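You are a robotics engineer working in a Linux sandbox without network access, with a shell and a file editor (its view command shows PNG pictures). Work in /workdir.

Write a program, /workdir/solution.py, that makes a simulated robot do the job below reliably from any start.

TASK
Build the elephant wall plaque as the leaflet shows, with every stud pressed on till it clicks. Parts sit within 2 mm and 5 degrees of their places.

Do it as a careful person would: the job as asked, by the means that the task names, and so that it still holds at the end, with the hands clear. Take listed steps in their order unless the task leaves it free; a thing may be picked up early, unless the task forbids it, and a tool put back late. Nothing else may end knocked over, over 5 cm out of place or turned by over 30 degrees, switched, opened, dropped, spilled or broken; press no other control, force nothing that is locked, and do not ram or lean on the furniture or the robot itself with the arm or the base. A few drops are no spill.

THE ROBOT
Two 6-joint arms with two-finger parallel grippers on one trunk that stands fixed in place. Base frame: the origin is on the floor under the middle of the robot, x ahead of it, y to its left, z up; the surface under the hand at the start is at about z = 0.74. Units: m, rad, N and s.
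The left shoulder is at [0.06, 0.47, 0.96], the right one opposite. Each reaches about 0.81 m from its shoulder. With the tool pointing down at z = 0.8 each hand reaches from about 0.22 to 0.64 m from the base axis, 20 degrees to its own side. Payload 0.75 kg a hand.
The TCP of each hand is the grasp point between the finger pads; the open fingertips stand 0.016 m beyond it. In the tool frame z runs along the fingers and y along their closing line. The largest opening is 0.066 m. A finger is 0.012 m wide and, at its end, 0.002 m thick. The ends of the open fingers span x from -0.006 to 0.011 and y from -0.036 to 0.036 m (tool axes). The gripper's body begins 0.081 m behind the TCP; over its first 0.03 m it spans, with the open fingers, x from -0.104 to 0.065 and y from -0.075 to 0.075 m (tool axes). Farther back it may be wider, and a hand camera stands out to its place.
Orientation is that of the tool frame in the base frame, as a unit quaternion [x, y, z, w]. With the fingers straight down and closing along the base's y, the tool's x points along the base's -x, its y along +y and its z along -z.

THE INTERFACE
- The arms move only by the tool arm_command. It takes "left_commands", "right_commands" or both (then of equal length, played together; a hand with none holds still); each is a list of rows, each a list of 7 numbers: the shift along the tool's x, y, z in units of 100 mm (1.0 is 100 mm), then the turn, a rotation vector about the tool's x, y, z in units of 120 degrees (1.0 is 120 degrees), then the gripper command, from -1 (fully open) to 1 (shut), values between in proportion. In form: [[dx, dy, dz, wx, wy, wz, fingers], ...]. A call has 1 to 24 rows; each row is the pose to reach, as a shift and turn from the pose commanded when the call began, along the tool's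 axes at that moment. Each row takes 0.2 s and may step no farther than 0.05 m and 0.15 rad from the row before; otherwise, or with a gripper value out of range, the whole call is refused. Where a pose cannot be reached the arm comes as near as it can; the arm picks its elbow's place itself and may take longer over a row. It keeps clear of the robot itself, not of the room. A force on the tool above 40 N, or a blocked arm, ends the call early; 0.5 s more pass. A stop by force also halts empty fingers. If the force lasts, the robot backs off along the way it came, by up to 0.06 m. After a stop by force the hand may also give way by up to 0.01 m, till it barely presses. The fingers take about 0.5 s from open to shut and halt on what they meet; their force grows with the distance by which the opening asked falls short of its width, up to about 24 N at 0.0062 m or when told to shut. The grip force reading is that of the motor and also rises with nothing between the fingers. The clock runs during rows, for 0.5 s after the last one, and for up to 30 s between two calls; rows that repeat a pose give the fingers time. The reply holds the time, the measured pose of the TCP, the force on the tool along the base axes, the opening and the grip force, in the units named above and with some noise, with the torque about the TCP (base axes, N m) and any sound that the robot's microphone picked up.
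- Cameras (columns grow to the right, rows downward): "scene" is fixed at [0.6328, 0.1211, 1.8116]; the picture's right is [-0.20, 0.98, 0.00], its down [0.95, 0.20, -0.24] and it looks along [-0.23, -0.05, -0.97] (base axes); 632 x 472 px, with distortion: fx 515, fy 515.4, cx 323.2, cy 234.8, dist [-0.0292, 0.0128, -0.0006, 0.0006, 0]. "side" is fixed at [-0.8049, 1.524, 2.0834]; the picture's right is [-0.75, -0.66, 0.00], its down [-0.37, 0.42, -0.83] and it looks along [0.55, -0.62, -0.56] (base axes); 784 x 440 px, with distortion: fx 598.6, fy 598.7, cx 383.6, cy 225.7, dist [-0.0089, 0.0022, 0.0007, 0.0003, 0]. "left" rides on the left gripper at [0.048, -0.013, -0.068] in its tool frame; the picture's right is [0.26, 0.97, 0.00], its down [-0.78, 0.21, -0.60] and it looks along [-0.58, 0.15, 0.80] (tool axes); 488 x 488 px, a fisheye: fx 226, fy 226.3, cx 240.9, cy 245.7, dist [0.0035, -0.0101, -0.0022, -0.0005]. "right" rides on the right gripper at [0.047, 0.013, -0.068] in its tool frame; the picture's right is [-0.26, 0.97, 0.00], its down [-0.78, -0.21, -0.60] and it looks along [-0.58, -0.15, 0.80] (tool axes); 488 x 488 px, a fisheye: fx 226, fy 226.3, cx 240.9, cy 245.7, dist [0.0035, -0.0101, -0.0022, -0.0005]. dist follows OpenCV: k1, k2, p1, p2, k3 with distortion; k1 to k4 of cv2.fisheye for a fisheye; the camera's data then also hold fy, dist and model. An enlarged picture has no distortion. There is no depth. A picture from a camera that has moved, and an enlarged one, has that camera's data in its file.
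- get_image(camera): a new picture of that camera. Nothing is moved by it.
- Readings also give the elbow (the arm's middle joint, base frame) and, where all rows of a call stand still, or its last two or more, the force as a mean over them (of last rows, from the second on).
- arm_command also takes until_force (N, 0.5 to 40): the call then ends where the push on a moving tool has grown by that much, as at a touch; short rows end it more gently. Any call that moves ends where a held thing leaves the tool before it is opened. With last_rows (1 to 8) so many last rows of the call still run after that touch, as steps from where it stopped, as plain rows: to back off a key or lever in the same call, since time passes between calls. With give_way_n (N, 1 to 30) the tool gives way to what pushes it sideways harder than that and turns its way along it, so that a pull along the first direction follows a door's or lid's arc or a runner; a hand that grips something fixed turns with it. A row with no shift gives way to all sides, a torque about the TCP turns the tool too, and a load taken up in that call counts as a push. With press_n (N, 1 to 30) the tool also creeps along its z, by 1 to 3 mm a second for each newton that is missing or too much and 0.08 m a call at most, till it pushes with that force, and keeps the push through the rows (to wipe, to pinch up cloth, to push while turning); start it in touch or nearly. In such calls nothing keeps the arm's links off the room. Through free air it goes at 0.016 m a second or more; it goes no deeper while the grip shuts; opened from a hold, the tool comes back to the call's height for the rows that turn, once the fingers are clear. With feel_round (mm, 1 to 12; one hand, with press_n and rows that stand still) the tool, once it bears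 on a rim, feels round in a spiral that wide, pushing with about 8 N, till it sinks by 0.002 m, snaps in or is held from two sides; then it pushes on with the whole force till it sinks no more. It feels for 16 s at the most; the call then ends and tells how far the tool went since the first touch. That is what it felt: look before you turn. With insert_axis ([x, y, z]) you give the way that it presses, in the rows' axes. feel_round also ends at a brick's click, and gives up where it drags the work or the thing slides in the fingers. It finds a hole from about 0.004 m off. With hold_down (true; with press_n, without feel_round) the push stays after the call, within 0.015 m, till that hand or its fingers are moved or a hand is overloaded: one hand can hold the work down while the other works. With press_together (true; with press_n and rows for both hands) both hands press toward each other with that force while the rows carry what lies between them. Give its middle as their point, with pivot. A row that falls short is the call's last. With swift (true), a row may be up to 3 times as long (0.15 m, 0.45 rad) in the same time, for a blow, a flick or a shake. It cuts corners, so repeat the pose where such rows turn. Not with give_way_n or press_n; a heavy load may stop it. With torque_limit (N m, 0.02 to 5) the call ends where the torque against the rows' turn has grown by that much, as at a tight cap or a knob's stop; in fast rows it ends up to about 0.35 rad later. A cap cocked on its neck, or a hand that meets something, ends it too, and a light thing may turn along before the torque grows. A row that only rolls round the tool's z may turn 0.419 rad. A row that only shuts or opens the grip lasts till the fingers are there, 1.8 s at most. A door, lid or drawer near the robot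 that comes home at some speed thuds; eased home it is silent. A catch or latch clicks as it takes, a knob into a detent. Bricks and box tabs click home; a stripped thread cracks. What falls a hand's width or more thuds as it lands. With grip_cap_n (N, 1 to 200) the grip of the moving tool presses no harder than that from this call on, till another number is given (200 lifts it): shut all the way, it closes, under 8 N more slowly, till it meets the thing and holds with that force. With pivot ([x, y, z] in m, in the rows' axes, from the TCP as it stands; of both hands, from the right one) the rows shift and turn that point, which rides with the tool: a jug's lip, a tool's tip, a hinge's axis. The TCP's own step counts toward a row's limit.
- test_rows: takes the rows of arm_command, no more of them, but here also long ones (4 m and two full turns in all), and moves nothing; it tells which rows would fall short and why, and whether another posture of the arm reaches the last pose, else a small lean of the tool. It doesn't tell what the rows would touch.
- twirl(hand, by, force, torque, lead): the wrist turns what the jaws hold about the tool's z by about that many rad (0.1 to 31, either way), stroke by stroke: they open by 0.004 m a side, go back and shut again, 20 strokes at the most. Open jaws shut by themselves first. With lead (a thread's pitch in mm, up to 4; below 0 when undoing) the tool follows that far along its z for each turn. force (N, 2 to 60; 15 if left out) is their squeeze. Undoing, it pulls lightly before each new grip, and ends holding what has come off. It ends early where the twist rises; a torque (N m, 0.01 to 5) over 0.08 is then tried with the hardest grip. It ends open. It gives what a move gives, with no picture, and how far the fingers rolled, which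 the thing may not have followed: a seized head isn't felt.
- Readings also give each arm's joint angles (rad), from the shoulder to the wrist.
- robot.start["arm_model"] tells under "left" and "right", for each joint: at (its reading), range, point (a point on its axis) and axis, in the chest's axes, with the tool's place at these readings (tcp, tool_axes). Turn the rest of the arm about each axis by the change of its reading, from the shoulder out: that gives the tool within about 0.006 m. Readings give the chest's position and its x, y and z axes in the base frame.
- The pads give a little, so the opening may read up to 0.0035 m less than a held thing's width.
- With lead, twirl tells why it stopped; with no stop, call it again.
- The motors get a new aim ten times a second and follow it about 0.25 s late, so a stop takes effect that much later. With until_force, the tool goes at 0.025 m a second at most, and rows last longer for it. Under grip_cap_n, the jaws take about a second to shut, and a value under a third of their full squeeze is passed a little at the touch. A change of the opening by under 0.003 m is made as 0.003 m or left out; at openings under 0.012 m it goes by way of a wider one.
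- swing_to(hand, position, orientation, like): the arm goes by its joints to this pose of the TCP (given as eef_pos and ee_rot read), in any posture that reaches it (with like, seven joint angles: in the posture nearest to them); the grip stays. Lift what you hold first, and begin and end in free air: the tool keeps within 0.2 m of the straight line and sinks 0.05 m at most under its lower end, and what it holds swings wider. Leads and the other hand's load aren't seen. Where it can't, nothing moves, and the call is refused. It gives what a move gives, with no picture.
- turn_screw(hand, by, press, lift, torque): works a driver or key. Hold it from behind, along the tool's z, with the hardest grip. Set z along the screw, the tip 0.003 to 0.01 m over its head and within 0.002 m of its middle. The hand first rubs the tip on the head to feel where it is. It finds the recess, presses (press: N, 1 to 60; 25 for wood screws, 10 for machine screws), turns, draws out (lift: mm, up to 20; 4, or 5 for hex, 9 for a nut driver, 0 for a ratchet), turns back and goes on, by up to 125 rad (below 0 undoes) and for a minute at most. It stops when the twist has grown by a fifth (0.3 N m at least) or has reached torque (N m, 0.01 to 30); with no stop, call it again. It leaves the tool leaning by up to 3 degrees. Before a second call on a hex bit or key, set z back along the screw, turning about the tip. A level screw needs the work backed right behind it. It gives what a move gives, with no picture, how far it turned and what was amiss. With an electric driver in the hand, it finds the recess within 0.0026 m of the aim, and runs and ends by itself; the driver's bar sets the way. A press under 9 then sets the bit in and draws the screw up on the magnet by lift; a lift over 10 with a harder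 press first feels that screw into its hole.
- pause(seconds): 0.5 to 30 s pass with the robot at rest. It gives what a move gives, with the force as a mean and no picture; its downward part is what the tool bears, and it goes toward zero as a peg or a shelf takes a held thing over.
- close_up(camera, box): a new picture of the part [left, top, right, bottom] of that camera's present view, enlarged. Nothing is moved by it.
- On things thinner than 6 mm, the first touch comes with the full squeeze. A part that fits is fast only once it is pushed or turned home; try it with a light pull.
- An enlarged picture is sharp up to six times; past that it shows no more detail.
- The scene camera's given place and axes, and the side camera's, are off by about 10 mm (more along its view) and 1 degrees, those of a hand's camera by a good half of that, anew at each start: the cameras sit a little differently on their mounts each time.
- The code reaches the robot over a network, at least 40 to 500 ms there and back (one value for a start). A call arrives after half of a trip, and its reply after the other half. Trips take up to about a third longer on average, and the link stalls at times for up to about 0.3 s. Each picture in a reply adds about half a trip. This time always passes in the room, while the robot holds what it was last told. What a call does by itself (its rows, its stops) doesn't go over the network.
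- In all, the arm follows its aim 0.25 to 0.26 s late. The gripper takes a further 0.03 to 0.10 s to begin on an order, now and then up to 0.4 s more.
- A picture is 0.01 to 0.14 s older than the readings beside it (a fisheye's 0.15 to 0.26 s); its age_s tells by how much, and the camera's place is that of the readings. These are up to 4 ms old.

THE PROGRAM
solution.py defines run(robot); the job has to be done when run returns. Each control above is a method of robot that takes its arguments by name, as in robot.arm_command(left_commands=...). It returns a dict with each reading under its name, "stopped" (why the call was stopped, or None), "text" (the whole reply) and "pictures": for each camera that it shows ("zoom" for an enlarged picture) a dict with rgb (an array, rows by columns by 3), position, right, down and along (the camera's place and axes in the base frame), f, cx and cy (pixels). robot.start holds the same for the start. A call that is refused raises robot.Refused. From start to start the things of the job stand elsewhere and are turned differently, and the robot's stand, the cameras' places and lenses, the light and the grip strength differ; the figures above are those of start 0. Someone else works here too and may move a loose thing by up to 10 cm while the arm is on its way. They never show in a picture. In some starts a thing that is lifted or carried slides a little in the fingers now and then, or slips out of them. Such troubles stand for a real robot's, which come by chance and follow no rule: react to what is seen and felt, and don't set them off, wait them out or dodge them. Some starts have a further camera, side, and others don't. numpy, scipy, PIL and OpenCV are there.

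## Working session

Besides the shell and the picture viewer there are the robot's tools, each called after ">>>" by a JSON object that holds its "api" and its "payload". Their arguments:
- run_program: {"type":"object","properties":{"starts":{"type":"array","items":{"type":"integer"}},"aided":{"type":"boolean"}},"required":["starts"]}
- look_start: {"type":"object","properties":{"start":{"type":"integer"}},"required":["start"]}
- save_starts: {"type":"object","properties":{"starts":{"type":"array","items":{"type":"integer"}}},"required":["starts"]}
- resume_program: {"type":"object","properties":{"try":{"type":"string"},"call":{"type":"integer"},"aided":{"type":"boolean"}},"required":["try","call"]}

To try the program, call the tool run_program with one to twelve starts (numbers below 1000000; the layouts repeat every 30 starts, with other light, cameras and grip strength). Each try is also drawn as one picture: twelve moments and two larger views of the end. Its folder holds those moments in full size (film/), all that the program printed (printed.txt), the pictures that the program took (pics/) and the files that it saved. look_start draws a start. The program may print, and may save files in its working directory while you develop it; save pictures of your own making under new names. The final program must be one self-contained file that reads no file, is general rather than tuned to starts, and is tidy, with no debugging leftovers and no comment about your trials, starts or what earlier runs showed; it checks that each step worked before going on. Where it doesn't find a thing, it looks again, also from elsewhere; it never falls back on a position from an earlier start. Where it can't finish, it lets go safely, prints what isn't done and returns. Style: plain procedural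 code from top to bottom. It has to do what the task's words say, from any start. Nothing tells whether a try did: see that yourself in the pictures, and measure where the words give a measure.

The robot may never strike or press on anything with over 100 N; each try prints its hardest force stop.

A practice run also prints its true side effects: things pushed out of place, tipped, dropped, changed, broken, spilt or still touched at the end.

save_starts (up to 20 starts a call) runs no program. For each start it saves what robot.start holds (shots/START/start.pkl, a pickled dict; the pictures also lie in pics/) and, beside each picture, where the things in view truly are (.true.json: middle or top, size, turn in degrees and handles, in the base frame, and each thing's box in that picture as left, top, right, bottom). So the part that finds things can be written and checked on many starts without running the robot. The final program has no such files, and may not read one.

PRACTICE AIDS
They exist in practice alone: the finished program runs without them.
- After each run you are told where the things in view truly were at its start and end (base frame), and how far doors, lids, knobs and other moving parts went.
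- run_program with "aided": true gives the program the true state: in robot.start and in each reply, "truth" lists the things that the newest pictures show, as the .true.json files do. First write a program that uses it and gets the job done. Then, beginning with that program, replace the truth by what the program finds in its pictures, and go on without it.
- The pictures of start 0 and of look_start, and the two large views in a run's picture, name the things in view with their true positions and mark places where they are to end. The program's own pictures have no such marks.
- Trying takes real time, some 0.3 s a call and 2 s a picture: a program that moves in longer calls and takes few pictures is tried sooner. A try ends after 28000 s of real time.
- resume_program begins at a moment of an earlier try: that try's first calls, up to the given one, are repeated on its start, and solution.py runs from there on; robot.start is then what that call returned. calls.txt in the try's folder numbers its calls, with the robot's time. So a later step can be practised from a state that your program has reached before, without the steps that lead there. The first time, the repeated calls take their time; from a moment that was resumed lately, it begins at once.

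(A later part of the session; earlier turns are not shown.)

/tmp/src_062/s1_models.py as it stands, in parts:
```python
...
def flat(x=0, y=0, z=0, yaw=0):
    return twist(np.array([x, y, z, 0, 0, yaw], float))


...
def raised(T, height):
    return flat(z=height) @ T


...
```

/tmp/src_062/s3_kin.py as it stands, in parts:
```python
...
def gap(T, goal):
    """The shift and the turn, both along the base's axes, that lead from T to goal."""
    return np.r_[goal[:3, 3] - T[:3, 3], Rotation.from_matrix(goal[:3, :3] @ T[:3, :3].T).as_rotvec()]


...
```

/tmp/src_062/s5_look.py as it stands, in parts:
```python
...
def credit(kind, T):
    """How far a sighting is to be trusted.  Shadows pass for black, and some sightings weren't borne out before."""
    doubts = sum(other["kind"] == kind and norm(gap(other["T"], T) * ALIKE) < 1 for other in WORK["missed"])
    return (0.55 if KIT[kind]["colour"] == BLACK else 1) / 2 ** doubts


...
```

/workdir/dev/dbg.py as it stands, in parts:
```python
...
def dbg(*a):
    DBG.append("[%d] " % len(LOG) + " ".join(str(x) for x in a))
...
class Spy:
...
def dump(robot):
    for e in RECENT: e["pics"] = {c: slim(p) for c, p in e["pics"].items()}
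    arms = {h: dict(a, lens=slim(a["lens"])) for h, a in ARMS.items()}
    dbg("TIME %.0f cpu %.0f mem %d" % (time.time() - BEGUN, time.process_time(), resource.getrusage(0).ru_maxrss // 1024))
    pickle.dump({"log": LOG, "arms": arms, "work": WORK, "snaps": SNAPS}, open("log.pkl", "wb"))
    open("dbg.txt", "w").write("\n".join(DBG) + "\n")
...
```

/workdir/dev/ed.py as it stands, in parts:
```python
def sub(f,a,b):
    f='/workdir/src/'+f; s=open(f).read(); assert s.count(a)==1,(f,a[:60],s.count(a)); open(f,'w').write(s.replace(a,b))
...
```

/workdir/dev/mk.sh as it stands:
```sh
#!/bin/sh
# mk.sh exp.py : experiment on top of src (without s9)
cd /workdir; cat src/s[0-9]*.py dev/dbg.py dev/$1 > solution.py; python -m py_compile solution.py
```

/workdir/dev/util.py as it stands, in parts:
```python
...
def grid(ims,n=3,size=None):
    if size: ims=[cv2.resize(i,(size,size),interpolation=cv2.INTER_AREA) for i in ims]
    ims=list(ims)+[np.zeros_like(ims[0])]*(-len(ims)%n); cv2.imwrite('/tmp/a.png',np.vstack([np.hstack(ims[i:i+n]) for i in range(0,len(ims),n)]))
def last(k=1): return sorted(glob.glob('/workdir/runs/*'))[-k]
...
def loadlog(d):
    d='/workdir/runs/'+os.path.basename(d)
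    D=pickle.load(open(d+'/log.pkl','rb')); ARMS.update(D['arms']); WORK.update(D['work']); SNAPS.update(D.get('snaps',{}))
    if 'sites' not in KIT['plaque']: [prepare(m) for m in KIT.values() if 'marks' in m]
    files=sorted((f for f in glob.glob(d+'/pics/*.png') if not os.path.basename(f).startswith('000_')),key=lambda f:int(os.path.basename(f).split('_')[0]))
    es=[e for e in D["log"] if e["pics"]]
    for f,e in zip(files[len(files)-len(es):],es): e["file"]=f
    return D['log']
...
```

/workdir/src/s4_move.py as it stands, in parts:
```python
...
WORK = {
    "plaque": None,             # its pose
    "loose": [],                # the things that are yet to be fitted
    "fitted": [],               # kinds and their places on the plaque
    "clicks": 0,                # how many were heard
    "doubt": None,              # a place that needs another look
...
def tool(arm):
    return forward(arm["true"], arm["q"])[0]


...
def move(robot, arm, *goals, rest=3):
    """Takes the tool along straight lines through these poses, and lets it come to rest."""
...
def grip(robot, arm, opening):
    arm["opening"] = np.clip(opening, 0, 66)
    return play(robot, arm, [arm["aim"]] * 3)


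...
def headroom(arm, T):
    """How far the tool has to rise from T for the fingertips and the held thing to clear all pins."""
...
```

```bash
cd /workdir && sed -n '/^def stencil/,/^def fit_closely/p' src/s5_look.py
```

```text
def stencil(model, yaw, step):
    """Weights that sum a thing's own ground and take off a band round it, and its inlay if it has one."""
    half = int(norm(model["edge"], axis=1).max() / step) + 7
    inside = np.zeros((2 * half + 1, 2 * half + 1), np.uint8)
    corners = carry(flat(yaw=yaw), lifted(model["edge"]))[:, :2] / step + half
    cv2.fillPoly(inside, [np.round(16 * corners).astype(np.int32)], 1, shift=4)
    band = cv2.dilate(inside, np.ones((3, 3)), iterations=5) - cv2.dilate(inside, np.ones((3, 3)), iterations=2)
    if not model.get("inlay"):
        return inside / inside.sum() - band / band.sum()
    disc = cv2.circle(np.zeros_like(inside), (half, half), int(model["inlay"] / step), 1, -1)
    return (inside - disc) / (inside - disc).sum() - 0.6 * band / band.sum() - 0.4 * disc / disc.sum()


def rested(picture, kind, point):
    """Slides a point along the line of sight to where a thing's top would be on a part, the plaque or the table."""
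    eye, table = picture["pose"][:3, 3], {"kind": "plaque", "T": raised(WORK["plaque"], -9)}
    for ground in fitted()[::-1] + [{"kind": "plaque", "T": WORK["plaque"]}, table]:
        top = eye + (point - eye) * (ground["T"][2, 3] + KIT[kind]["thick"] - eye[2]) / (point[2] - eye[2])
        if ground is table or ("marks" in KIT[ground["kind"]] and covers(ground, top)):
            return top


def hints(picture, kind, centre, radius):
    """Places within radius of centre that look like this kind of thing: a score and the likeliest poses."""
    model = KIT[kind]
    points, pixels, shown = overhead(picture, (*centre[:2], WORK["plaque"][2, 3] + 1), radius + 50, 1.5)
    like = sample(likeness(picture, model["colour"]), pixels) * shown
    yaws = np.radians(np.arange(0, 360, 10) if "marks" in model else [0] if "radius" in model else [0, 45, 90, 135])
    scores = np.array([cv2.filter2D(like, -1, stencil(model, yaw, 1.5)) for yaw in yaws])
    ground = cv2.medianBlur((255 * like.clip(0, 0.45)).astype(np.uint8), 71) / 255
    best = scores.max(0) / (1 - ground) * (norm(points[..., :2] - centre[:2], axis=-1) < radius)
    found = []
    for at in summits(best, 0.25, 8) if "marks" in model else summits(best, 0.12, 14):
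        top, likeliest = rested(picture, kind, points[at]), np.argsort(-scores[:, at[0], at[1]])[:4]
        found.append((best[at], [flat(*top, yaws[k]) for k in likeliest]))
    return found


def by_leaflet(T):
    """Whether a pose lies behind the plaque, where the leaflet's drawings might pass for things."""
    x, y = T[:2, 3] - WORK["plaque"][:2, 3]
    return x > 150 and abs(y) < 200


def credit(kind, T):
    """How far a sighting is to be trusted.  Shadows pass for black, and some sightings weren't borne out before."""
    doubts = sum(other["kind"] == kind and norm(gap(other["T"], T) * ALIKE) < 1 for other in WORK["missed"])
    return (0.55 if KIT[kind]["colour"] == BLACK else 1) / 2 ** doubts


def seek(picture, kinds, centre, radius):
    """The things of these kinds that a picture shows lying flat within radius of centre."""
    spread, found = (8, 8, 4, 0.005, 0.005, 0.2), []
    for kind in kinds:
        for score, poses in hints(picture, kind, centre, radius):
            fit = most(refine(KIT[kind], picture, T, OUTLINE, (T, spread), match_outline) for T in poses)
            T, share = fit["T"], fit["count"] / len(KIT[kind]["outward"])
            twins = [other for other in fitted() if KIT[other["kind"]]["colour"] == KIT[kind]["colour"]]
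            merit = share * np.sqrt(score) * credit(kind, T) / (4 if any(covers(t, T[:3, 3], 8) for t in twins) else 1)
            enough = 0.45 if kind.startswith(SIDE) else 0.65
            if share > enough and abs(T[2, 3] - poses[0][2, 3]) < 16 and (merit > 0.65 or not by_leaflet(T)):
                found.append({"kind": kind, "T": T, "merit": merit})
    return found


def inner_edge(model):
    return lifted(model["edge"]) - 3 * model["outward"]


def edge_stencils(model, yaw, half):
    """Weights that sum the edges along a model's top, by the two parts of their doubled angle, and its colour."""
    top, turn, stencils = model["sites"][:, 2] == 0, np.exp(1j * yaw), np.zeros((3, 2 * half + 1, 2 * half + 1))
    sites, across = model["sites"][top], (model["normals"][top] @ [1, 1j, 0] * turn) ** 2
    for layer, points, weights in zip(stencils, (sites, sites, inner_edge(model)), (across.real, across.imag, 1)):
        spots = points @ [1, 1j, 0] * turn + (half + 0.5) * (1 + 1j)
        np.add.at(layer, (spots.imag.astype(int), spots.real.astype(int)), weights / len(spots))
    return stencils


def edge_hints(picture, kind, centre, radius):
    """Places where a part would lie along edges that the work doesn't explain: a score, the kind and a pose."""
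    model, yaws, found = KIT[kind], np.radians(np.arange(0, 360, 6)), []
    half, free = int(norm(model["edge"], axis=1).max()) + 6, np.ones(picture["rgb"].shape[:2], np.float32)
    border = walk(KIT["plaque"]["line"], 8)[0]
    explained = [carry(WORK["plaque"], [lifted(border, 0), lifted(border, -12)])]
    for rims in explained + [carry(other["T"], KIT[other["kind"]]["rims"]) for other in fitted()]:
        cv2.polylines(free, list(project(picture, carry(inv(picture["pose"]), rims)).astype(np.int32)), True, 0.3, 4)
    for ground in (-6, 8):
        level = (*centre[:2], WORK["plaque"][2, 3] + ground + model["thick"])
        points, pixels, shown = overhead(picture, level, radius + half, 1.0)
        down, right = np.gradient(np.sqrt(sample(blurred(picture, 0.5), pixels).clip(0) + 8), axis=(0, 1))
        edges = ((right + 1j * down) ** 2).sum(-1)
        edges = edges / (np.abs(edges) + 0.02) * sample(free, pixels) * shown
        like = (sample(likeness(picture, model["colour"]), pixels) * shown - 0.45).clip(0, 0.25) * 4
        sums = (map(cv2.filter2D, (edges.real, edges.imag, like), [-1] * 3, edge_stencils(model, yaw, half))
                for yaw in yaws)
        scores = np.array([cv2.GaussianBlur(real + imag, (0, 0), 0.7) * inside for real, imag, inside in sums])
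        best = scores.max(0) * (norm(points[..., :2] - centre[:2], axis=-1) < radius)
        found += [(best[at], kind, flat(*rested(picture, kind, points[at]), yaws[scores[:, at[0], at[1]].argmax()]))
                  for at in summits(best, 0.25, 4)]
    return found


def seek_dropped(robot, arm, picture, kind, centre, radius):
    """Finds a part that has fallen, whichever way it lies and whatever on: by its edges, then in enlargements."""
    found, seen = [], [thing["T"] for thing in WORK["loose"] if thing["merit"] > WELL_SEEN]
    hinted = [hint for form in forms_of(kind) for hint in edge_hints(picture, form, centre, radius)]
    for score, form, T in sorted(hinted, key=lambda hint: -hint[0] * credit(*hint[1:])):
        if len(found) < 4 and all(norm(gap(other, T)[:2]) > 12 for other in seen):
            seen.append(T)
            model = KIT[form]
            closer = zoom(robot, arm, carry(T, model["rims"][0]))
            fit = most(fit_closely(model, [closer], start, ASKEW, start) for start in (T, T @ flat(yaw=np.pi)))
            painted = np.percentile(likeness_at(closer, model["colour"], carry(fit["T"], inner_edge(model))), 30)
            closer["fit"] = (form, fit); dbg("DROPPED?", form, "score %.2f share %.2f count %d painted %.2f" % (score, fit["share"], fit["count"], painted), deg(fit["T"]))  #D
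            merit = np.sqrt(score) * fit["share"] * credit(form, fit["T"])
            found.append({"kind": form, "T": fit["T"], "merit": merit * (painted > 0.6) * (fit["share"] > 0.55)})
    return [thing for thing in sorted(found, key=lambda thing: -thing["merit"])[:1] if thing["merit"]]


def rim_near(picture, thing):
    """Points round a thing where the grey edge of a large patch borders on the table's wood: a tray's rim."""
    radius = norm(KIT[thing["kind"]]["edge"], axis=1).max() + 40
    points, pixels, shown = overhead(picture, thing["T"][:3, 3], radius, 1.5)
    rgb = sample(blurred(picture, 0.5), pixels)
    light = shown * rgb.max(-1) / np.percentile(rgb.max(-1), 70)
    woody, free = sample(likeness(picture, WOOD), pixels) > 0.5, np.ones(shown.shape, np.uint8)
    for other in WORK["loose"]:
        cv2.fillPoly(free, [((outline_of(other) - points[0, 0])[:, :2] / 1.5).astype(np.int32)], 0)
    wood, rest = (cv2.morphologyEx((mask & (light > 0.35)).astype(np.uint8), cv2.MORPH_OPEN, np.ones((8, 8)))
                  for mask in (woody & free, cv2.blur(1.0 * woody, (5, 5)) < 0.55))
    grey = (np.ptp(rgb, axis=-1) < 0.2 * rgb.max(-1)) & (light > 0.55)
    return points[grey & (free & rest & cv2.dilate(wood, np.ones((7, 7))) > 0)][::2]


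def outline_of(thing):
    return carry(thing["T"], lifted(KIT[thing["kind"]]["edge"]))


def covers(thing, point, margin=0):
    return depth_in(outline_of(thing), point) > -margin


def fitted():
    return [{"kind": kind, "T": WORK["plaque"] @ place, "merit": 9} for kind, place in WORK["fitted"]]


def bears(thing, top):
    """Whether this is a fitted part on which something with its top at that point could lie."""
    return thing["merit"] == 9 and "marks" in KIT[thing["kind"]] and top[2] > thing["T"][2, 3] + 6


def piled(one, other):
    """Whether two loose parts are so plain and so unlike that both are to be believed where they overlap."""
    models = KIT[one["kind"]], KIT[other["kind"]]
    return (models[0]["colour"] != models[1]["colour"] and all("marks" in model for model in models)
            and all(0.6 < thing["merit"] < 9 for thing in (one, other)))


def distinct(things):
    """Of things that would overlap, keeps the likeliest.  A part counts for more than a stud."""
    kept = fitted()
    for thing in sorted(things, key=lambda thing: -thing["merit"] * (1.5 if "marks" in KIT[thing["kind"]] else 1)):
        inner = 0.7 * outline_of(thing)[::4] + 0.3 * thing["T"][:3, 3]
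        others = [other for other in kept if not bears(other, thing["T"][:3, 3]) and not piled(thing, other)]
        if not any(np.mean([covers(other, point) for point in inner]) > 0.3 for other in others):
            kept.append(thing)
    return kept[len(WORK["fitted"]):]


def search(robot, arm, kinds, centre, radius):
    """Adds what the hand sees of these kinds to the loose things.  Studs are too small to tell unless enlarged."""
    picture = shoot(robot, arm)
    studs = [kind for kind in kinds if "radius" in KIT[kind]]
    parts = [kind for kind in kinds if "marks" in KIT[kind]]
    WORK["loose"] = distinct(WORK["loose"] + seek(picture, parts, centre, radius))
    for kind in parts:
        if kind in WORK["dropped"] and lacking(kind):
            WORK["loose"] = distinct(WORK["loose"] + seek_dropped(robot, arm, picture, kind, centre, min(radius, 170)))
    specks = [hint for kind in studs for hint in hints(picture, kind, centre, radius)]
    specks = [poses[0][:3, 3] for _, poses in sorted(specks, key=lambda hint: -hint[0])]
    specks.sort(key=lambda p: p[2] > WORK["plaque"][2, 3] + 15)
    for _ in range(6):
        seen = [thing for thing in WORK["loose"] + fitted() if thing["merit"] > WELL_SEEN]
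        specks = [p for p in specks if not any(covers(thing, p, 6) and not bears(thing, p) for thing in seen)]
        if not specks or not any(lacking(kind) for kind in studs):
            break
        near = np.array([p for p in specks if norm(p - specks[0]) < 100])
        middle = near[0] + np.clip((near.min(0) + near.max(0)) / 2 - near[0], -40, 40)
        closer = zoom(robot, arm, middle + lifted(circle((0, 0), 70)))
        forms = [form for kind in studs for form in forms_of(kind) if form == kind or kind in WORK["dropped"]]
        WORK["loose"] = distinct(WORK["loose"] + seek(closer, forms, middle, 80))
        specks = [p for p in specks if norm((p - middle)[:2]) > 60]


def known(kind):
    """How many loose things of this kind have been seen well."""
    return sum(thing["kind"].endswith(kind) and thing["merit"] > WELL_SEEN for thing in WORK["loose"])


def needed(kind):
    """How many things of this kind are yet to be fitted."""
    return [step[0] for step in STEPS[len(WORK["fitted"]):]].count(kind)


def lacking(kind):
    return known(kind) < needed(kind)


def survey(robot, arm, strips, x=420):
    """Looks over strips of the table on an arm's side of the plaque for the things that aren't known."""
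    side = np.sign(arm["told"]["points"][1, 1])
    for strip in strips:
        kinds = [kind for kind in KIT if lacking(kind)]
        if kinds:
            take_turn(robot, arm)
            place = (x, WORK["plaque"][1, 3] + side * strip, WORK["plaque"][2, 3] + 190)
            travel(robot, arm, drawn_in(arm["true"], leaning(place, -side * 1.5)))
            search(robot, arm, kinds, tool(arm)[:3, 3], 380)
            dbg("survey", arm["hand"], strip, " ".join("%s%.2f" % (t["kind"][:3], t["merit"]) for t in WORK["loose"]))  #D


def fit_closely(model, zooms, T, spread, rough):
```

```bash
cd /workdir && awk -F'[][]' '$2>=505 && $2<=780' runs/064_start110/dbg.txt | grep -E 'DROPPED|PLAN|look round' | cut -c1-130 | awk 'NR<=12 || /PLAN|share 0.[5-9]/' | head -30; cd dev;  python - <<'EOF'
from util import *
L=loadlog('064_start110'); print([(i+1,list(e['pics'])[0]) for i,e in enumerate(L) if e['pics'] and (505<i<523 or 765<i<783)])
EOF
```

```text
[514] DROPPED? howdah score 0.38 share 0.98 count 442 painted 0.60 [527.1 156.  791.6  29.9  -3.4 -79.1]
[519] DROPPED? howdah score 0.34 share 0.98 count 441 painted 0.60 [528.1 156.4 792.   29.6  -3.4 -79.2]
[520] DROPPED? overturned howdah score 0.33 share 0.30 count 39 painted 0.93 [545.1   4.7 766.3  -8.8  -7.2 -81.6]
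[521] DROPPED? overturned howdah score 0.32 share 0.36 count 55 painted 0.94 [542.9  20.7 767.8  -4.6 -16.7 -80.2]
[522] DROPPED? overturned howdah score 0.26 share 0.23 count 38 painted 0.80 [701.1 157.6 770.4  -6.4 -14.6 -27.9]
[522] look round [532.06 163.1  767.46] tru0.91 hea0.84 clo0.81 ear0.68 yel0.83 yel0.83 yel0.81 yel0.72 mir0.57 mir0.52 mir0.52 bl
[526] DROPPED? overturned howdah score 0.27 share 0.21 count 32 painted 0.90 [272.2 305.5 772.  -16.2   8.3  23.7]
[527] DROPPED? overturned howdah score 0.26 share 0.43 count 68 painted 0.92 [ 350.8  360.4  767.6    4.    12.8 -173.4]
[528] DROPPED? overturned howdah score 0.25 share 0.32 count 49 painted 0.57 [434.4 374.1 767.1   8.4   5.1  93.3]
[531] DROPPED? overturned howdah score 0.25 share 0.31 count 47 painted 0.85 [266.1 442.1 770.6  -8.2   6.6  24.3]
[534] DROPPED? overturned howdah score 0.26 share 0.29 count 39 painted 0.62 [ 320.5  546.9  768.8   19.    -9.9 -149.2]
[539] DROPPED? overturned howdah score 0.31 share 0.40 count 62 painted 0.89 [377.1 -13.  770.6 -11.4  -5.5   3.3]
[543] PLAN howdah left 4.3 -17.0 [-88. -44.  10.   0.   0. 150.] at [-2. -6.] -58
[557] DROPPED? howdah score 0.34 share 0.96 count 433 painted 0.59 [526.9 156.3 791.6  29.9  -3.4 -79.1]
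[565] DROPPED? howdah score 0.26 share 0.98 count 443 painted 0.60 [528.2 156.7 791.9  29.6  -3.3 -79.2]
[636] DROPPED? howdah score 0.31 share 0.99 count 446 painted 0.59 [528.3 156.  791.5  29.6  -3.3 -79.2]
[654] PLAN howdah left 5.0 -17.0 [-88. -44.  10.   0.   0. 150.] at [-10.  -1.] -36
[668] DROPPED? howdah score 0.36 share 0.90 count 408 painted 0.60 [527.  155.9 791.5  29.8  -3.3 -79.2]
[675] DROPPED? howdah score 0.27 share 0.98 count 442 painted 0.59 [528.3 156.6 791.7  29.7  -3.3 -79.2]
[735] DROPPED? overturned howdah score 0.28 share 0.50 count 69 painted 0.75 [ 222.8  -61.6  771.7   16.3  -11.3 -176.5]
[744] DROPPED? howdah score 0.31 share 0.78 count 350 painted 0.59 [528.3 155.9 791.4  29.7  -3.4 -79.2]
[763] PLAN howdah left 5.0 -17.0 [-102.7  -73.3   10.     0.     0.    90. ] at [ 8. -2.] -139
[775] DROPPED? howdah score 0.34 share 0.98 count 443 painted 0.60 [527.  156.1 791.1  29.9  -3.4 -79.1]
[776] PLAN howdah left 1.1 -9.0 final at [  0. -16.] 90
[(513, 'left'), (514, 'zoom'), (518, 'left'), (519, 'zoom'), (520, 'zoom'), (521, 'zoom'), (522, 'zoom'), (767, 'left'), (768, 'zoom'), (774, 'left'), (775, 'zoom'), (776, 'zoom'), (780, 'left'), (781, 'zoom'), (783, 'left')]
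```

```bash
cd /workdir/dev && cat > e_.py <<'EOF'
from ed import *
sub('s5_look.py','''            merit = np.sqrt(score) * fit["share"] * credit(form, fit["T"])
            found.append({"kind": form, "T": fit["T"], "merit": merit * (painted > 0.6) * (fit["share"] > 0.55)})''','''            merit = np.sqrt(score) * fit["share"] * credit(form, fit["T"])
            sure = fit["share"] > 0.55 and painted > min(0.6, 1.3 - fit["share"])
            found.append({"kind": form, "T": fit["T"], "merit": merit * sure})''')
EOF
python e_.py; ls; cat y4.py | head -60
```

```text
TZ.pkl
T_scene0.pkl
b1.py
b2.py
b3.py
b4.py
b5.py
b6.py
ba.pkl
c1.py
c2.py
c3.py
c4.py
cam.py
d1.py
d2.py
d3.py
dbg.py
e1.py
e2.py
e3.py
e4.py
e5.py
e6.py
e7.py
e8.py
e9.py
e_.py
ed.py
explib.py
f1.py
f2.py
f3.py
final.sh
full.py
g1.py
k1.py
k10.py
k11.py
k2.py
k3.pkl
k3.py
k4.py
k5.pkl
k5.py
k6.py
k7.py
k8.py
k9.py
l1.py
l10.py
l2.py
l3.py
l4.py
l5.py
l6.py
l7.py
l8.py
l9.py
m1.py
m2.py
m3.py
m4.py
mk.sh
mkr.sh
mont.py
n1.py
n2.py
n3.py
n4.py
n5.py
p1.py
part.py
pins.pkl
q1.py
q2.py
q3.py
q4.py
q5.py
q6.py
r1.py
r2.py
rest.py
s1.py
s2.py
s3.py
s4.py
s5.py
show.py
studs.pkl
t1.py
t2.py
t3.py
t4.py
t5.py
t6.py
t7.py
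t8.py
t_.py
util.py
v1.py
v2.py
w.sh
x1.py
x2.py
x3.py
x_.py
xlib.py
y1.py
y2.py
y3.py
y4.py
y5.py
y6.py
y7.py
y8.py
y9.py
job = run
_rng = np.random.default_rng()
KINDS = ["leg"] * 6
def tilts(robot, kind):
    r = robot.get_image(camera="scene")
    return [(t["centre"], t.get("tilt")) for t in r.get("truth", []) if kind in t["name"] and t.get("tilt", 0) > 25]
def upset(robot, kind, on_edge):
    thing = choose(robot, kind); poses = grasps(kind)[0]
    costs = np.array([taking_costs(arm, thing, obstacles(thing)) for arm in ARMS.values()])
    costs += 30 * (np.arange(len(poses)) % len(LEANS) != (3 if on_edge else 0))
    if on_edge: costs += 30 * (np.abs(poses[:, 0, 1]) < 0.9)
    which, index = np.unravel_index(costs.argmin(), costs.shape); arm = list(ARMS.values())[which]
    pick_up(robot, arm, thing, index)
    turn = np.array([0, 0, 0, _rng.choice([-1.45, 1.45]), 0, 0]) if on_edge else np.array([0, 0, 0, 0, -1.55, 0])
    end = tipping_pose(arm, turn); above = raised(end @ twist(-turn), 70)
    travel(robot, arm, above, rest=0); move(robot, arm, raised(end, 45), raised(end, 20)); sink(robot, arm, end, TIP, [], 3); ease(robot, arm)
    grip(robot, arm, 66 if not on_edge else 40)
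    WORK["doubt"], arm["load"], arm["thing"] = end[:3, 3], None, None
    forget(thing); WORK["dropped"].add(kind)
    move(robot, arm, raised(end @ flat(z=-40), 20), raised(end @ flat(z=-40), 70), above)
    clear_up(robot)
def build(robot):
    for n, kind in enumerate(KINDS):
        todo, troubled = True, False
        for k in range(8):
            try:
                if troubled: clear_up(robot); troubled = False
                if todo:
                    todo = False; upset(robot, kind, True); dbg("UPSET", kind, tilts(robot, kind))
                odd = [t for t in WORK["loose"] if t["kind"].endswith(kind) and t["kind"] != kind]
                if not odd:
                    dbg("FLAT after", k, "known", known(kind), "of", needed(kind)); break
                turn_over(robot, odd[0]); dbg("TURNED", kind, tilts(robot, kind))
            except (RuntimeError, robot.Refused) as trouble:
                dbg("TROUBLE", trouble); troubled = True
def run(robot):
    robot = Spy(robot)
    try:
        job(robot)
    except BaseException as e:
        import traceback; print(traceback.format_exc()[-600:])
    finally:
        dump(robot)
```

```bash
cd /workdir && cat > dev/y10.py <<'EOF'
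job = run
LIMIT = 2300
_put_on, DONE, _rng = put_on, set(), np.random.default_rng()
def put_on(robot, arm, place, pins):
    n, kind = len(WORK["fitted"]), arm["thing"]["kind"]
    if n not in DONE:
        DONE.add(n)
        if _rng.uniform() < (0.6 if kind.endswith("stud") else 0.15):
            goal = raised(WORK["plaque"] @ place @ inv(arm["load"]), 55); f = _rng.uniform(0, 1)
            here = raised(tool(arm), headroom(arm, tool(arm)))
            move(robot, arm, here, flat(*f * gap(here, goal)[:3]) @ here)
            grip(robot, arm, arm["width"] + 9); grip(robot, arm, 0)
            r = robot.get_image(camera="scene")
            dbg("FORCED DROP", kind, "%.2f" % f, tool(arm)[:3, 3].round(), [(t["centre"], t.get("tilt")) for t in r.get("truth", []) if t.get("tilt", 0) > 25])
            raise RuntimeError("forced drop")
    _put_on(robot, arm, place, pins)
def run(robot):
    robot = Spy(robot)
    try:
        job(robot)
    except BaseException as e:
        import traceback; print(traceback.format_exc()[-300:])
    finally:
        dump(robot)
EOF
sh dev/mk.sh y10.py; for s in 80 81 82 83 111 112 113 66 68 70 71; do rm -rf runs/064_start$s/pics; done
```

```text
(no output)
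```

>>> {"api": "run_program", "payload": {"starts": [145,148,70,82,111,154], "aided": true}}

```text
start 145: the program ran to its end; ended at 1764 s after 1431 calls; force stops 1, the hardest at 40 N; side effects: none; picture: runs/065_start145/film.png
truly, at the start (base frame, m): elephant plaque middle [0.392, 0.02, 0.765], turned -89.0 degrees; elephant body middle [0.269, 0.351, 0.75], turned -88.0 degrees; elephant trunk middle [0.367, 0.416, 0.75], turned -88.0 degrees; red howdah middle [0.485, -0.247, 0.75], turned 7.0 degrees; elephant head middle [0.371, 0.292, 0.75], turned -88.0 degrees; saddle cloth middle [0.492, 0.387, 0.75], turned -164.0 degrees; elephant ear middle [0.599, 0.287, 0.745], turned 21.0 degrees; elephant leg middle [0.279, -0.206, 0.75], turned -109.0 degrees; elephant leg middle [0.297, -0.269, 0.75], turned -90.0 degrees; elephant leg middle [0.297, -0.325, 0.75], turned -90.0 degrees; elephant leg middle [0.297, -0.381, 0.75], turned -90.0 degrees; mirror stud middle [0.437, -0.19, 0.75], turned -58.0 degrees; mirror stud middle [0.425, -0.226, 0.75], turned 5.0 degrees; mirror stud middle [0.439, -0.314, 0.75], turned 59.0 degrees; mirror stud middle [0.42, -0.346, 0.75], turned -90.0 degrees; mirror stud middle [0.42, -0.388, 0.75], turned -90.0 degrees
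truly, at the end (base frame, m): elephant plaque middle [0.392, 0.021, 0.765], turned -89.0 degrees; elephant body middle [0.399, -0.017, 0.758], turned -89.0 degrees; elephant trunk middle [0.416, 0.119, 0.758], turned -89.0 degrees; red howdah middle [0.457, -0.017, 0.758], turned -88.0 degrees; elephant head middle [0.407, 0.076, 0.768], turned -89.0 degrees; saddle cloth middle [0.406, -0.018, 0.768], turned -89.0 degrees; elephant ear middle [0.405, 0.054, 0.778], turned -89.0 degrees; elephant leg middle [0.345, -0.036, 0.758], turned -86.0 degrees; elephant leg middle [0.344, 0.049, 0.758], turned -98.0 degrees; elephant leg middle [0.349, -0.075, 0.758], turned -79.0 degrees; elephant leg middle [0.345, 0.008, 0.758], turned -91.0 degrees; mirror stud middle [0.398, 0.001, 0.779], turned -41.0 degrees; mirror stud middle [0.457, -0.017, 0.769], turned -91.0 degrees; mirror stud middle [0.399, -0.037, 0.779], turned 127.0 degrees; mirror stud middle [0.415, 0.059, 0.789], turned -145.0 degrees; mirror stud middle [0.403, 0.135, 0.769], turned -63.0 degrees
Trying again: forced drop.
Trying again: forced drop.
Trying again: forced drop.
Trying again: forced drop.
Trying again: the fingers don't get down beside the trunk.
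Trying again: forced drop.
Trying again: forced drop.
Trying again: forced drop.
The plaque is built.

start 148: the program ran to its end; ended at 2725 s after 1994 calls; force stops 0; side effects: none; picture: runs/065_start148/film.png
truly, at the start (base frame, m): elephant plaque middle [0.385, 0.023, 0.765], turned -82.0 degrees; elephant body middle [0.233, 0.35, 0.75], turned -84.0 degrees; elephant trunk middle [0.326, 0.423, 0.75], turned -84.0 degrees; red howdah middle [0.426, -0.223, 0.75], turned -83.0 degrees; elephant head middle [0.339, 0.299, 0.75], turned -84.0 degrees; saddle cloth middle [0.586, 0.31, 0.745], turned -119.0 degrees; elephant ear middle [0.415, 0.311, 0.75], turned 151.0 degrees; elephant leg middle [0.23, -0.229, 0.75], turned -83.0 degrees; elephant leg middle [0.237, -0.285, 0.75], turned -83.0 degrees; elephant leg middle [0.244, -0.341, 0.75], turned -83.0 degrees; elephant leg middle [0.25, -0.396, 0.75], turned -83.0 degrees; mirror stud middle [0.353, -0.216, 0.75], turned -83.0 degrees; mirror stud middle [0.414, -0.281, 0.75], turned -163.0 degrees; mirror stud middle [0.363, -0.304, 0.75], turned -83.0 degrees; mirror stud middle [0.369, -0.347, 0.75], turned -83.0 degrees; mirror stud middle [0.374, -0.389, 0.75], turned -83.0 degrees
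truly, at the end (base frame, m): elephant plaque middle [0.385, 0.023, 0.765], turned -82.0 degrees; elephant body middle [0.396, -0.014, 0.758], turned -82.0 degrees; elephant trunk middle [0.397, 0.123, 0.758], turned -82.0 degrees; red howdah middle [0.454, -0.007, 0.758], turned -82.0 degrees; elephant head middle [0.394, 0.079, 0.768], turned -82.0 degrees; saddle cloth middle [0.403, -0.014, 0.768], turned -82.0 degrees; elephant ear middle [0.394, 0.057, 0.778], turned -82.0 degrees; elephant leg middle [0.334, 0.046, 0.758], turned -91.0 degrees; elephant leg middle [0.346, -0.039, 0.758], turned -80.0 degrees; elephant leg middle [0.34, 0.005, 0.758], turned -84.0 degrees; elephant leg middle [0.353, -0.077, 0.758], turned -72.0 degrees; mirror stud middle [0.353, -0.216, 0.75], turned -83.0 degrees; mirror stud middle [0.414, -0.281, 0.75], turned -163.0 degrees; mirror stud middle [0.363, -0.304, 0.75], turned -83.0 degrees; mirror stud middle [0.369, -0.347, 0.75], turned -83.0 degrees; mirror stud middle [0.374, -0.389, 0.75], turned -83.0 degrees
Trying again: forced drop.
Trying again: the leg isn't where it was.
Trying again: forced drop.
Trying again: the fingers don't get down beside the leg.
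Trying again: the fingers don't get down beside the leg.
Trying again: the fingers don't get down beside the leg.
Trying again: the fingers don't get down beside the leg.
Trying again: the fingers don't get down beside the leg.
Trying again: the fingers don't get down beside the leg.
Trying again: the fingers don't get down beside the leg.
Trying again: the fingers don't get down beside the leg.
Trying again: forced drop.
Trying again: forced drop.
Trying again: forced drop.
Trying again: forced drop.
Trying again: no hand can take the toppled yellow stud.
Trying again: no hand can take the toppled yellow stud.
Trying again: the yellow stud isn't where it was.
Trying again: the yellow stud isn't where it was.
Trying again: no hand can take the toppled yellow stud.
Trying again: the yellow stud isn't where it was.
Trying again: no hand can take the toppled yellow stud.
Trying again: no hand can take the toppled yellow stud.
Trying again: the yellow stud isn't where it was.
Trying again: the yellow stud isn't where it was.
Trying again: no hand can take the toppled yellow stud.
Trying again: the yellow stud isn't where it was.
Trying again: no hand can take the toppled yellow stud.
Trying again: no hand can take the toppled yellow stud.
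Trying again: the yellow stud isn't where it was.
Not fitted: yellow stud, mirror stud, mirror stud, mirror stud, mirror stud, mirror stud, black stud.

start 70: the program ran to its end; ended at 1936 s after 1498 calls; force stops 0; side effects: none; picture: runs/065_start70/film.png
truly, at the start (base frame, m): elephant plaque middle [0.442, 0.006, 0.765], turned -98.0 degrees; elephant body middle [0.329, 0.339, 0.75], turned -91.0 degrees; elephant trunk middle [0.43, 0.399, 0.75], turned -91.0 degrees; red howdah middle [0.535, -0.243, 0.75], turned -86.0 degrees; elephant head middle [0.427, 0.275, 0.75], turned -91.0 degrees; saddle cloth middle [0.514, 0.29, 0.75], turned 90.0 degrees; elephant ear middle [0.659, 0.349, 0.745], turned -111.0 degrees; elephant leg middle [0.339, -0.239, 0.75], turned -86.0 degrees; elephant leg middle [0.343, -0.295, 0.75], turned -86.0 degrees; elephant leg middle [0.347, -0.351, 0.75], turned -86.0 degrees; elephant leg middle [0.351, -0.407, 0.75], turned -86.0 degrees; mirror stud middle [0.532, -0.302, 0.75], turned 29.0 degrees; mirror stud middle [0.465, -0.276, 0.75], turned -86.0 degrees; mirror stud middle [0.405, -0.261, 0.75], turned -166.0 degrees; mirror stud middle [0.472, -0.364, 0.75], turned -86.0 degrees; mirror stud middle [0.475, -0.405, 0.75], turned -86.0 degrees
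truly, at the end (base frame, m): elephant plaque middle [0.441, 0.008, 0.765], turned -98.0 degrees; elephant body middle [0.441, -0.03, 0.758], turned -98.0 degrees; elephant trunk middle [0.481, 0.101, 0.758], turned -98.0 degrees; red howdah middle [0.499, -0.04, 0.758], turned -98.0 degrees; elephant head middle [0.465, 0.06, 0.768], turned -98.0 degrees; saddle cloth middle [0.449, -0.032, 0.768], turned -98.0 degrees; elephant ear middle [0.459, 0.039, 0.778], turned -98.0 degrees; elephant leg middle [0.399, 0.044, 0.758], turned -107.0 degrees; elephant leg middle [0.393, 0.003, 0.758], turned -100.0 degrees; elephant leg middle [0.383, -0.079, 0.758], turned -89.0 degrees; elephant leg middle [0.386, -0.04, 0.758], turned -96.0 degrees; mirror stud middle [0.472, 0.119, 0.769], turned 95.0 degrees; mirror stud middle [0.455, -0.151, 0.745], turned -26.0 degrees; mirror stud middle [0.499, -0.039, 0.769], turned 130.0 degrees; mirror stud middle [0.444, -0.012, 0.779], turned -113.0 degrees; mirror stud middle [0.471, 0.042, 0.789], turned -137.0 degrees
Trying again: forced drop.
Trying again: the trunk isn't where it was.
Trying again: the left arm didn't get to its goal (stopped in row 11 (left hand): the held thing left the tool; the commanded pose is now the measured one).
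Trying again: forced drop.
Trying again: forced drop.
Trying again: forced drop.
Trying again: forced drop.
Trying again: forced drop.
Trying again: forced drop.
Trying again: the mirror stud isn't where it was.
Trying again: no hand can take the overturned mirror stud.
Trying again: no hand can take the overturned mirror stud.
Trying again: no hand can take the overturned mirror stud.
Trying again: no hand can take the overturned mirror stud.
Trying again: no hand can take the overturned mirror stud.
Trying again: no hand can take the overturned mirror stud.
Trying again: no hand can take the overturned mirror stud.
Trying again: no hand can take the overturned mirror stud.
Trying again: no hand can take the overturned mirror stud.
Trying again: no hand can take the overturned mirror stud.
Trying again: no hand can take the overturned mirror stud.
Trying again: no hand can take the overturned mirror stud.
Trying again: no hand can take the overturned mirror stud.
Trying again: no hand can take the overturned mirror stud.
Not fitted: mirror stud, black stud.

start 82: the program ran to its end; ended at 1887 s after 1453 calls; force stops 0; side effects: none; picture: runs/065_start82/film.png
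truly, at the start (base frame, m): elephant plaque middle [0.411, 0.07, 0.765], turned 9.0 degrees; elephant body middle [0.274, 0.394, 0.75], turned -96.0 degrees; elephant trunk middle [0.379, 0.446, 0.75], turned -96.0 degrees; red howdah middle [0.501, -0.184, 0.75], turned -91.0 degrees; elephant head middle [0.367, 0.322, 0.75], turned -96.0 degrees; saddle cloth middle [0.484, 0.431, 0.75], turned -96.0 degrees; elephant ear middle [0.651, 0.295, 0.745], turned 13.0 degrees; elephant leg middle [0.306, -0.164, 0.75], turned -91.0 degrees; elephant leg middle [0.306, -0.22, 0.75], turned -91.0 degrees; elephant leg middle [0.305, -0.276, 0.75], turned -91.0 degrees; elephant leg middle [0.304, -0.332, 0.75], turned -91.0 degrees; mirror stud middle [0.419, -0.157, 0.75], turned 137.0 degrees; mirror stud middle [0.429, -0.211, 0.75], turned -91.0 degrees; mirror stud middle [0.429, -0.255, 0.75], turned -91.0 degrees; mirror stud middle [0.428, -0.299, 0.75], turned -91.0 degrees; mirror stud middle [0.427, -0.341, 0.75], turned -91.0 degrees
truly, at the end (base frame, m): elephant plaque middle [0.412, 0.069, 0.765], turned 9.0 degrees; elephant body middle [0.448, 0.081, 0.758], turned 9.0 degrees; elephant trunk middle [0.311, 0.08, 0.758], turned 9.0 degrees; red howdah middle [0.441, 0.138, 0.758], turned 9.0 degrees; elephant head middle [0.355, 0.077, 0.768], turned 9.0 degrees; saddle cloth middle [0.448, 0.088, 0.768], turned 9.0 degrees; elephant ear middle [0.377, 0.077, 0.778], turned 9.0 degrees; elephant leg middle [0.474, 0.03, 0.758], turned 11.0 degrees; elephant leg middle [0.39, 0.018, 0.758], turned 0.0 degrees; elephant leg middle [0.513, 0.039, 0.758], turned 20.0 degrees; elephant leg middle [0.431, 0.024, 0.758], turned 7.0 degrees; mirror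 stud middle [0.468, 0.084, 0.779], turned -46.0 degrees; mirror stud middle [0.43, 0.078, 0.779], turned -99.0 degrees; mirror stud middle [0.44, 0.138, 0.769], turned -58.0 degrees; mirror stud middle [0.37, 0.087, 0.789], turned -172.0 degrees; mirror stud middle [0.297, 0.065, 0.769], turned -159.0 degrees
Trying again: forced drop.
Trying again: a tray's rim is in the way beside the trunk.
Trying again: forced drop.
Trying again: forced drop.
Trying again: forced drop.
Trying again: the mirror stud isn't where it was.
Trying again: forced drop.
Trying again: forced drop.
The plaque is built.

start 111: the program ran to its end; ended at 1800 s after 1450 calls; force stops 0; side effects: none; picture: runs/065_start111/film.png
truly, at the start (base frame, m): elephant plaque middle [0.45, -0.003, 0.765], turned -92.0 degrees; elephant body middle [0.284, 0.322, 0.75], turned -85.0 degrees; elephant trunk middle [0.378, 0.393, 0.75], turned -85.0 degrees; red howdah middle [0.49, -0.248, 0.75], turned -89.0 degrees; elephant head middle [0.389, 0.269, 0.75], turned -85.0 degrees; saddle cloth middle [0.574, 0.389, 0.745], turned -160.0 degrees; elephant ear middle [0.606, 0.308, 0.745], turned 111.0 degrees; elephant leg middle [0.294, -0.236, 0.75], turned -89.0 degrees; elephant leg middle [0.296, -0.292, 0.75], turned -89.0 degrees; elephant leg middle [0.297, -0.347, 0.75], turned -89.0 degrees; elephant leg middle [0.298, -0.403, 0.75], turned -89.0 degrees; mirror stud middle [0.426, -0.205, 0.75], turned -112.0 degrees; mirror stud middle [0.384, -0.234, 0.75], turned -44.0 degrees; mirror stud middle [0.42, -0.322, 0.75], turned -89.0 degrees; mirror stud middle [0.421, -0.366, 0.75], turned -89.0 degrees; mirror stud middle [0.422, -0.408, 0.75],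 turned -89.0 degrees
truly, at the end (base frame, m): elephant plaque middle [0.45, -0.003, 0.765], turned -92.0 degrees; elephant body middle [0.455, -0.042, 0.758], turned -92.0 degrees; elephant trunk middle [0.479, 0.094, 0.758], turned -91.0 degrees; red howdah middle [0.512, -0.044, 0.758], turned -91.0 degrees; elephant head middle [0.468, 0.051, 0.768], turned -92.0 degrees; saddle cloth middle [0.461, -0.042, 0.768], turned -91.0 degrees; elephant ear middle [0.464, 0.029, 0.778], turned -92.0 degrees; elephant leg middle [0.402, -0.014, 0.758], turned -93.0 degrees; elephant leg middle [0.404, 0.027, 0.758], turned -101.0 degrees; elephant leg middle [0.401, -0.058, 0.758], turned -90.0 degrees; elephant leg middle [0.402, -0.097, 0.758], turned -82.0 degrees; mirror stud middle [0.401, -0.035, 0.761], turned -5.0 degrees; mirror stud middle [0.475, 0.034, 0.789], turned -110.0 degrees; mirror stud middle [0.467, 0.11, 0.769], turned -75.0 degrees; mirror stud middle [0.455, -0.023, 0.779], turned -79.0 degrees; mirror stud middle [0.512, -0.044, 0.769], turned -104.0 degrees
Trying again: forced drop.
Trying again: forced drop.
Trying again: forced drop.
Trying again: forced drop.
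Trying again: no hand can take the toppled mirror stud.
Trying again: the mirror stud isn't where it was.
Trying again: no hand can take the toppled mirror stud.
Trying again: no hand can take the toppled mirror stud.
Trying again: the mirror stud isn't where it was.
Trying again: no hand can bring the mirror stud to its place.
Trying again: the mirror stud isn't where it was.
Trying again: the mirror stud isn't where it was.
Trying again: no hand can take the toppled mirror stud.
Trying again: the mirror stud isn't where it was.
Trying again: no hand can take the toppled mirror stud.
Trying again: the mirror stud isn't where it was.
Trying again: no hand can take the toppled mirror stud.
Trying again: no hand can take the toppled mirror stud.
Trying again: no hand can take the toppled mirror stud.
Trying again: no hand can take the toppled mirror stud.
Trying again: no hand can take the toppled mirror stud.
Trying again: no hand can take the toppled mirror stud.
Trying again: no hand can take the toppled mirror stud.
Trying again: no hand can take the toppled mirror stud.
Not fitted: mirror stud, black stud.

start 154: the program ran to its end; ended at 3588 s after 2989 calls; force stops 0; side effects: none; picture: runs/065_start154/film.png
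truly, at the start (base frame, m): elephant plaque middle [0.473, 0.104, 0.765], turned -85.0 degrees; elephant body middle [0.327, 0.444, 0.75], turned -91.0 degrees; elephant trunk middle [0.429, 0.504, 0.75], turned -91.0 degrees; red howdah middle [0.537, -0.149, 0.75], turned -94.0 degrees; elephant head middle [0.425, 0.38, 0.75], turned -91.0 degrees; saddle cloth middle [0.676, 0.385, 0.745], turned -98.0 degrees; elephant ear middle [0.534, 0.401, 0.75], turned -12.0 degrees; elephant leg middle [0.343, -0.116, 0.75], turned -94.0 degrees; elephant leg middle [0.339, -0.172, 0.75], turned -94.0 degrees; elephant leg middle [0.335, -0.228, 0.75], turned -94.0 degrees; elephant leg middle [0.33, -0.284, 0.75], turned -94.0 degrees; mirror stud middle [0.466, -0.099, 0.75], turned 165.0 degrees; mirror stud middle [0.459, -0.146, 0.75], turned -71.0 degrees; mirror stud middle [0.478, -0.224, 0.75], turned 147.0 degrees; mirror stud middle [0.456, -0.259, 0.75], turned -94.0 degrees; mirror stud middle [0.453, -0.301, 0.75], turned -94.0 degrees
truly, at the end (base frame, m): elephant plaque middle [0.439, 0.104, 0.765], turned -86.0 degrees; elephant body middle [0.447, 0.067, 0.758], turned -86.0 degrees; elephant trunk middle [0.458, 0.203, 0.758], turned -86.0 degrees; red howdah middle [0.505, 0.069, 0.758], turned -87.0 degrees; elephant head middle [0.452, 0.159, 0.768], turned -86.0 degrees; saddle cloth middle [0.455, 0.066, 0.768], turned -86.0 degrees; elephant ear middle [0.45, 0.137, 0.778], turned -86.0 degrees; elephant leg middle [0.392, 0.089, 0.758], turned -88.0 degrees; elephant leg middle [0.395, 0.045, 0.758], turned -84.0 degrees; elephant leg middle [0.4, 0.006, 0.758], turned -76.0 degrees; elephant leg middle [0.389, 0.13, 0.758], turned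 -95.0 degrees; mirror stud middle [0.466, -0.099, 0.75], turned 165.0 degrees; mirror stud middle [0.459, -0.146, 0.75], turned -71.0 degrees; mirror stud middle [0.478, -0.224, 0.75], turned 147.0 degrees; mirror stud middle [0.456, -0.259, 0.75], turned -94.0 degrees; mirror stud middle [0.453, -0.301, 0.75], turned -94.0 degrees
Trying again: forced drop.
Trying again: forced drop.
Trying again: forced drop.
Trying again: forced drop.
Trying again: the yellow stud isn't where it was.
Trying again: the yellow stud isn't where it was.
Trying again: the yellow stud isn't where it was.
Trying again: the yellow stud isn't where it was.
Trying again: the yellow stud isn't where it was.
Trying again: the yellow stud isn't where it was.
Trying again: the yellow stud isn't where it was.
Trying again: the yellow stud isn't where it was.
Trying again: the yellow stud isn't where it was.
Trying again: the yellow stud isn't where it was.
Trying again: the yellow stud isn't where it was.
Trying again: the yellow stud isn't where it was.
Trying again: the yellow stud isn't where it was.
Trying again: the yellow stud isn't where it was.
Trying again: the yellow stud isn't where it was.
Not fitted: yellow stud, mirror stud, mirror stud, mirror stud, mirror stud, mirror stud, black stud.
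```

```bash
cd /workdir && grep -h -B7 -A2 'STOPPED' runs/065_start145/dbg.txt | cut -c1-210; for s in 148 70 111 154; do echo == $s; grep -E 'FORCED' runs/065_start$s/dbg.txt | cut -c1-110 | tail -3; grep -E 'INSPECT' runs/065_start$s/dbg.txt | cut -c1-100 | tail -2; done; python - <<'EOF'
import cv2,glob,numpy as np
ims=[]
for s in (148,70,111,154):
    f=sorted(glob.glob(f'/workdir/runs/065_start{s}/film/*.png'))[-1]; im=cv2.imread(f)
    hsv=cv2.cvtColor(im,cv2.COLOR_BGR2HSV); m=((hsv[...,0]<13)&(hsv[...,1]>140)&(hsv[...,2]>150)).astype(np.float32)
    y,x=np.unravel_index(cv2.blur(m,(70,70)).argmax(),m.shape); n=170 if s!=154 else 300
    c=cv2.getRectSubPix(im,(n,n),(float(x),float(y))); c=cv2.resize(c,(480,480),interpolation=cv2.INTER_CUBIC); cv2.putText(c,str(s),(4,20),0,.7,(255,0,0),2); ims.append(c)
cv2.imwrite('/tmp/a.png',np.vstack([np.hstack(ims[i:i+2]) for i in (0,2)]))
EOF
```

```text
[807] plaque 691 0.73 [-0.2  0.1  0.1 -0.   0.  -0. ] sd [0.12 0.1  0.08]
[808] measure ear outline 71 1.00 [ 0.1  0.2  1.8  1.2 -0.1  0.2] lines 287 0.92 [ 0.2  0.2  0.2 -0.1  1.1 -0. ]
[808] CHECK ear [0.24 0.25] [0.19 0.2 ]
[808] PLAN yellow stud right 0.9 -25.0 final at [ 0. -7.] 90
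[812] measure yellow stud outline 93 0.97 [-0.4  0.2 -0.4 -0.1  0.2 -0. ] lines 146 1.00 [-0.2  0.3  0.7 -0.  -0.  -0. ]
[815] measure yellow stud outline 87 0.91 [-0.2 -0.2 -0.5 -0.1  0.1  0. ] lines 144 1.00 [-0.1 -0.2 -0.2  0.  -0.1  0. ]
[820] sink s308 16.0/1.8/4 13.0/2.5/4 12.1/1.0/2 6.1/0.4/3 2.7/0.8/3 -1.4/2.2/4
[821] STOPPED stopped in row 1 (right hand): the force on the tool passed its limit at 40 N (the readings are from after the stop); the commanded pose is now the measured one
[821] picked yellow stud left -1.4 width 18.7/20.0
[824] measure yellow stud outline 82 0.85 [-2.4 -0.6 -0.3 -0.5  0.8  0. ] lines 140 0.93 [-2.4 -0.6 -0.1  0.4  1.2  0. ]
== 148
[796] FORCED DROP ear 0.76 [392. 115. 844.] []
[923] FORCED DROP yellow stud 0.20 [ 320. -274.  834.] []
[1010] FORCED DROP yellow stud 0.79 [323. -94. 837.] []
[1899] INSPECT overturned yellow stud -> toppled yellow stud [282.  -85.2 763.3   0.   -0.1   4.5] [
[1979] INSPECT toppled yellow stud -> toppled yellow stud [285.6 -89.6 768.9  -0.    0.  -83.3] [0.2
== 70
[854] FORCED DROP yellow stud 0.40 [ 398. -156.  821.] []
[952] FORCED DROP mirror stud 0.55 [432.  83. 821.] [([0.406, 0.139, 0.761], 88)]
[1180] FORCED DROP mirror stud 0.37 [ 458. -171.  822.] [([0.455, -0.151, 0.745], 180)]
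[1481] INSPECT toppled mirror stud -> overturned mirror stud [ 440.3 -133.6  737.9   -0.     0.     
[1490] INSPECT toppled mirror stud -> overturned mirror stud [ 440.4 -133.7  738.    -0.     0.     
== 111
[700] FORCED DROP yellow stud 0.17 [ 354. -242.  828.] []
[831] FORCED DROP yellow stud 0.69 [ 376. -139.  831.] []
[997] FORCED DROP mirror stud 0.60 [437. -65. 844.] [([0.401, -0.035, 0.761], 90)]
[1438] INSPECT overturned mirror stud -> toppled mirror stud [389.7 -31.  766.3  -0.   -0.1  81.9] [
[1447] INSPECT toppled mirror stud -> toppled mirror stud [389.9 -31.1 766.5  -0.   -0.1  81.8] [0.3
== 154
[621] FORCED DROP ear 0.33 [490. 318. 837.] []
[717] FORCED DROP yellow stud 0.78 [368.  94. 834.] []
[959] FORCED DROP yellow stud 0.80 [377.  -3. 834.] []
[2801] INSPECT toppled yellow stud -> toppled yellow stud [469.8 232.2 786.9   0.   -0.  -43.9] [0.2
[2973] INSPECT toppled yellow stud -> yellow stud [376.5  18.7 767.2  -0.    0.    0. ] [0.45 0.27 0
```

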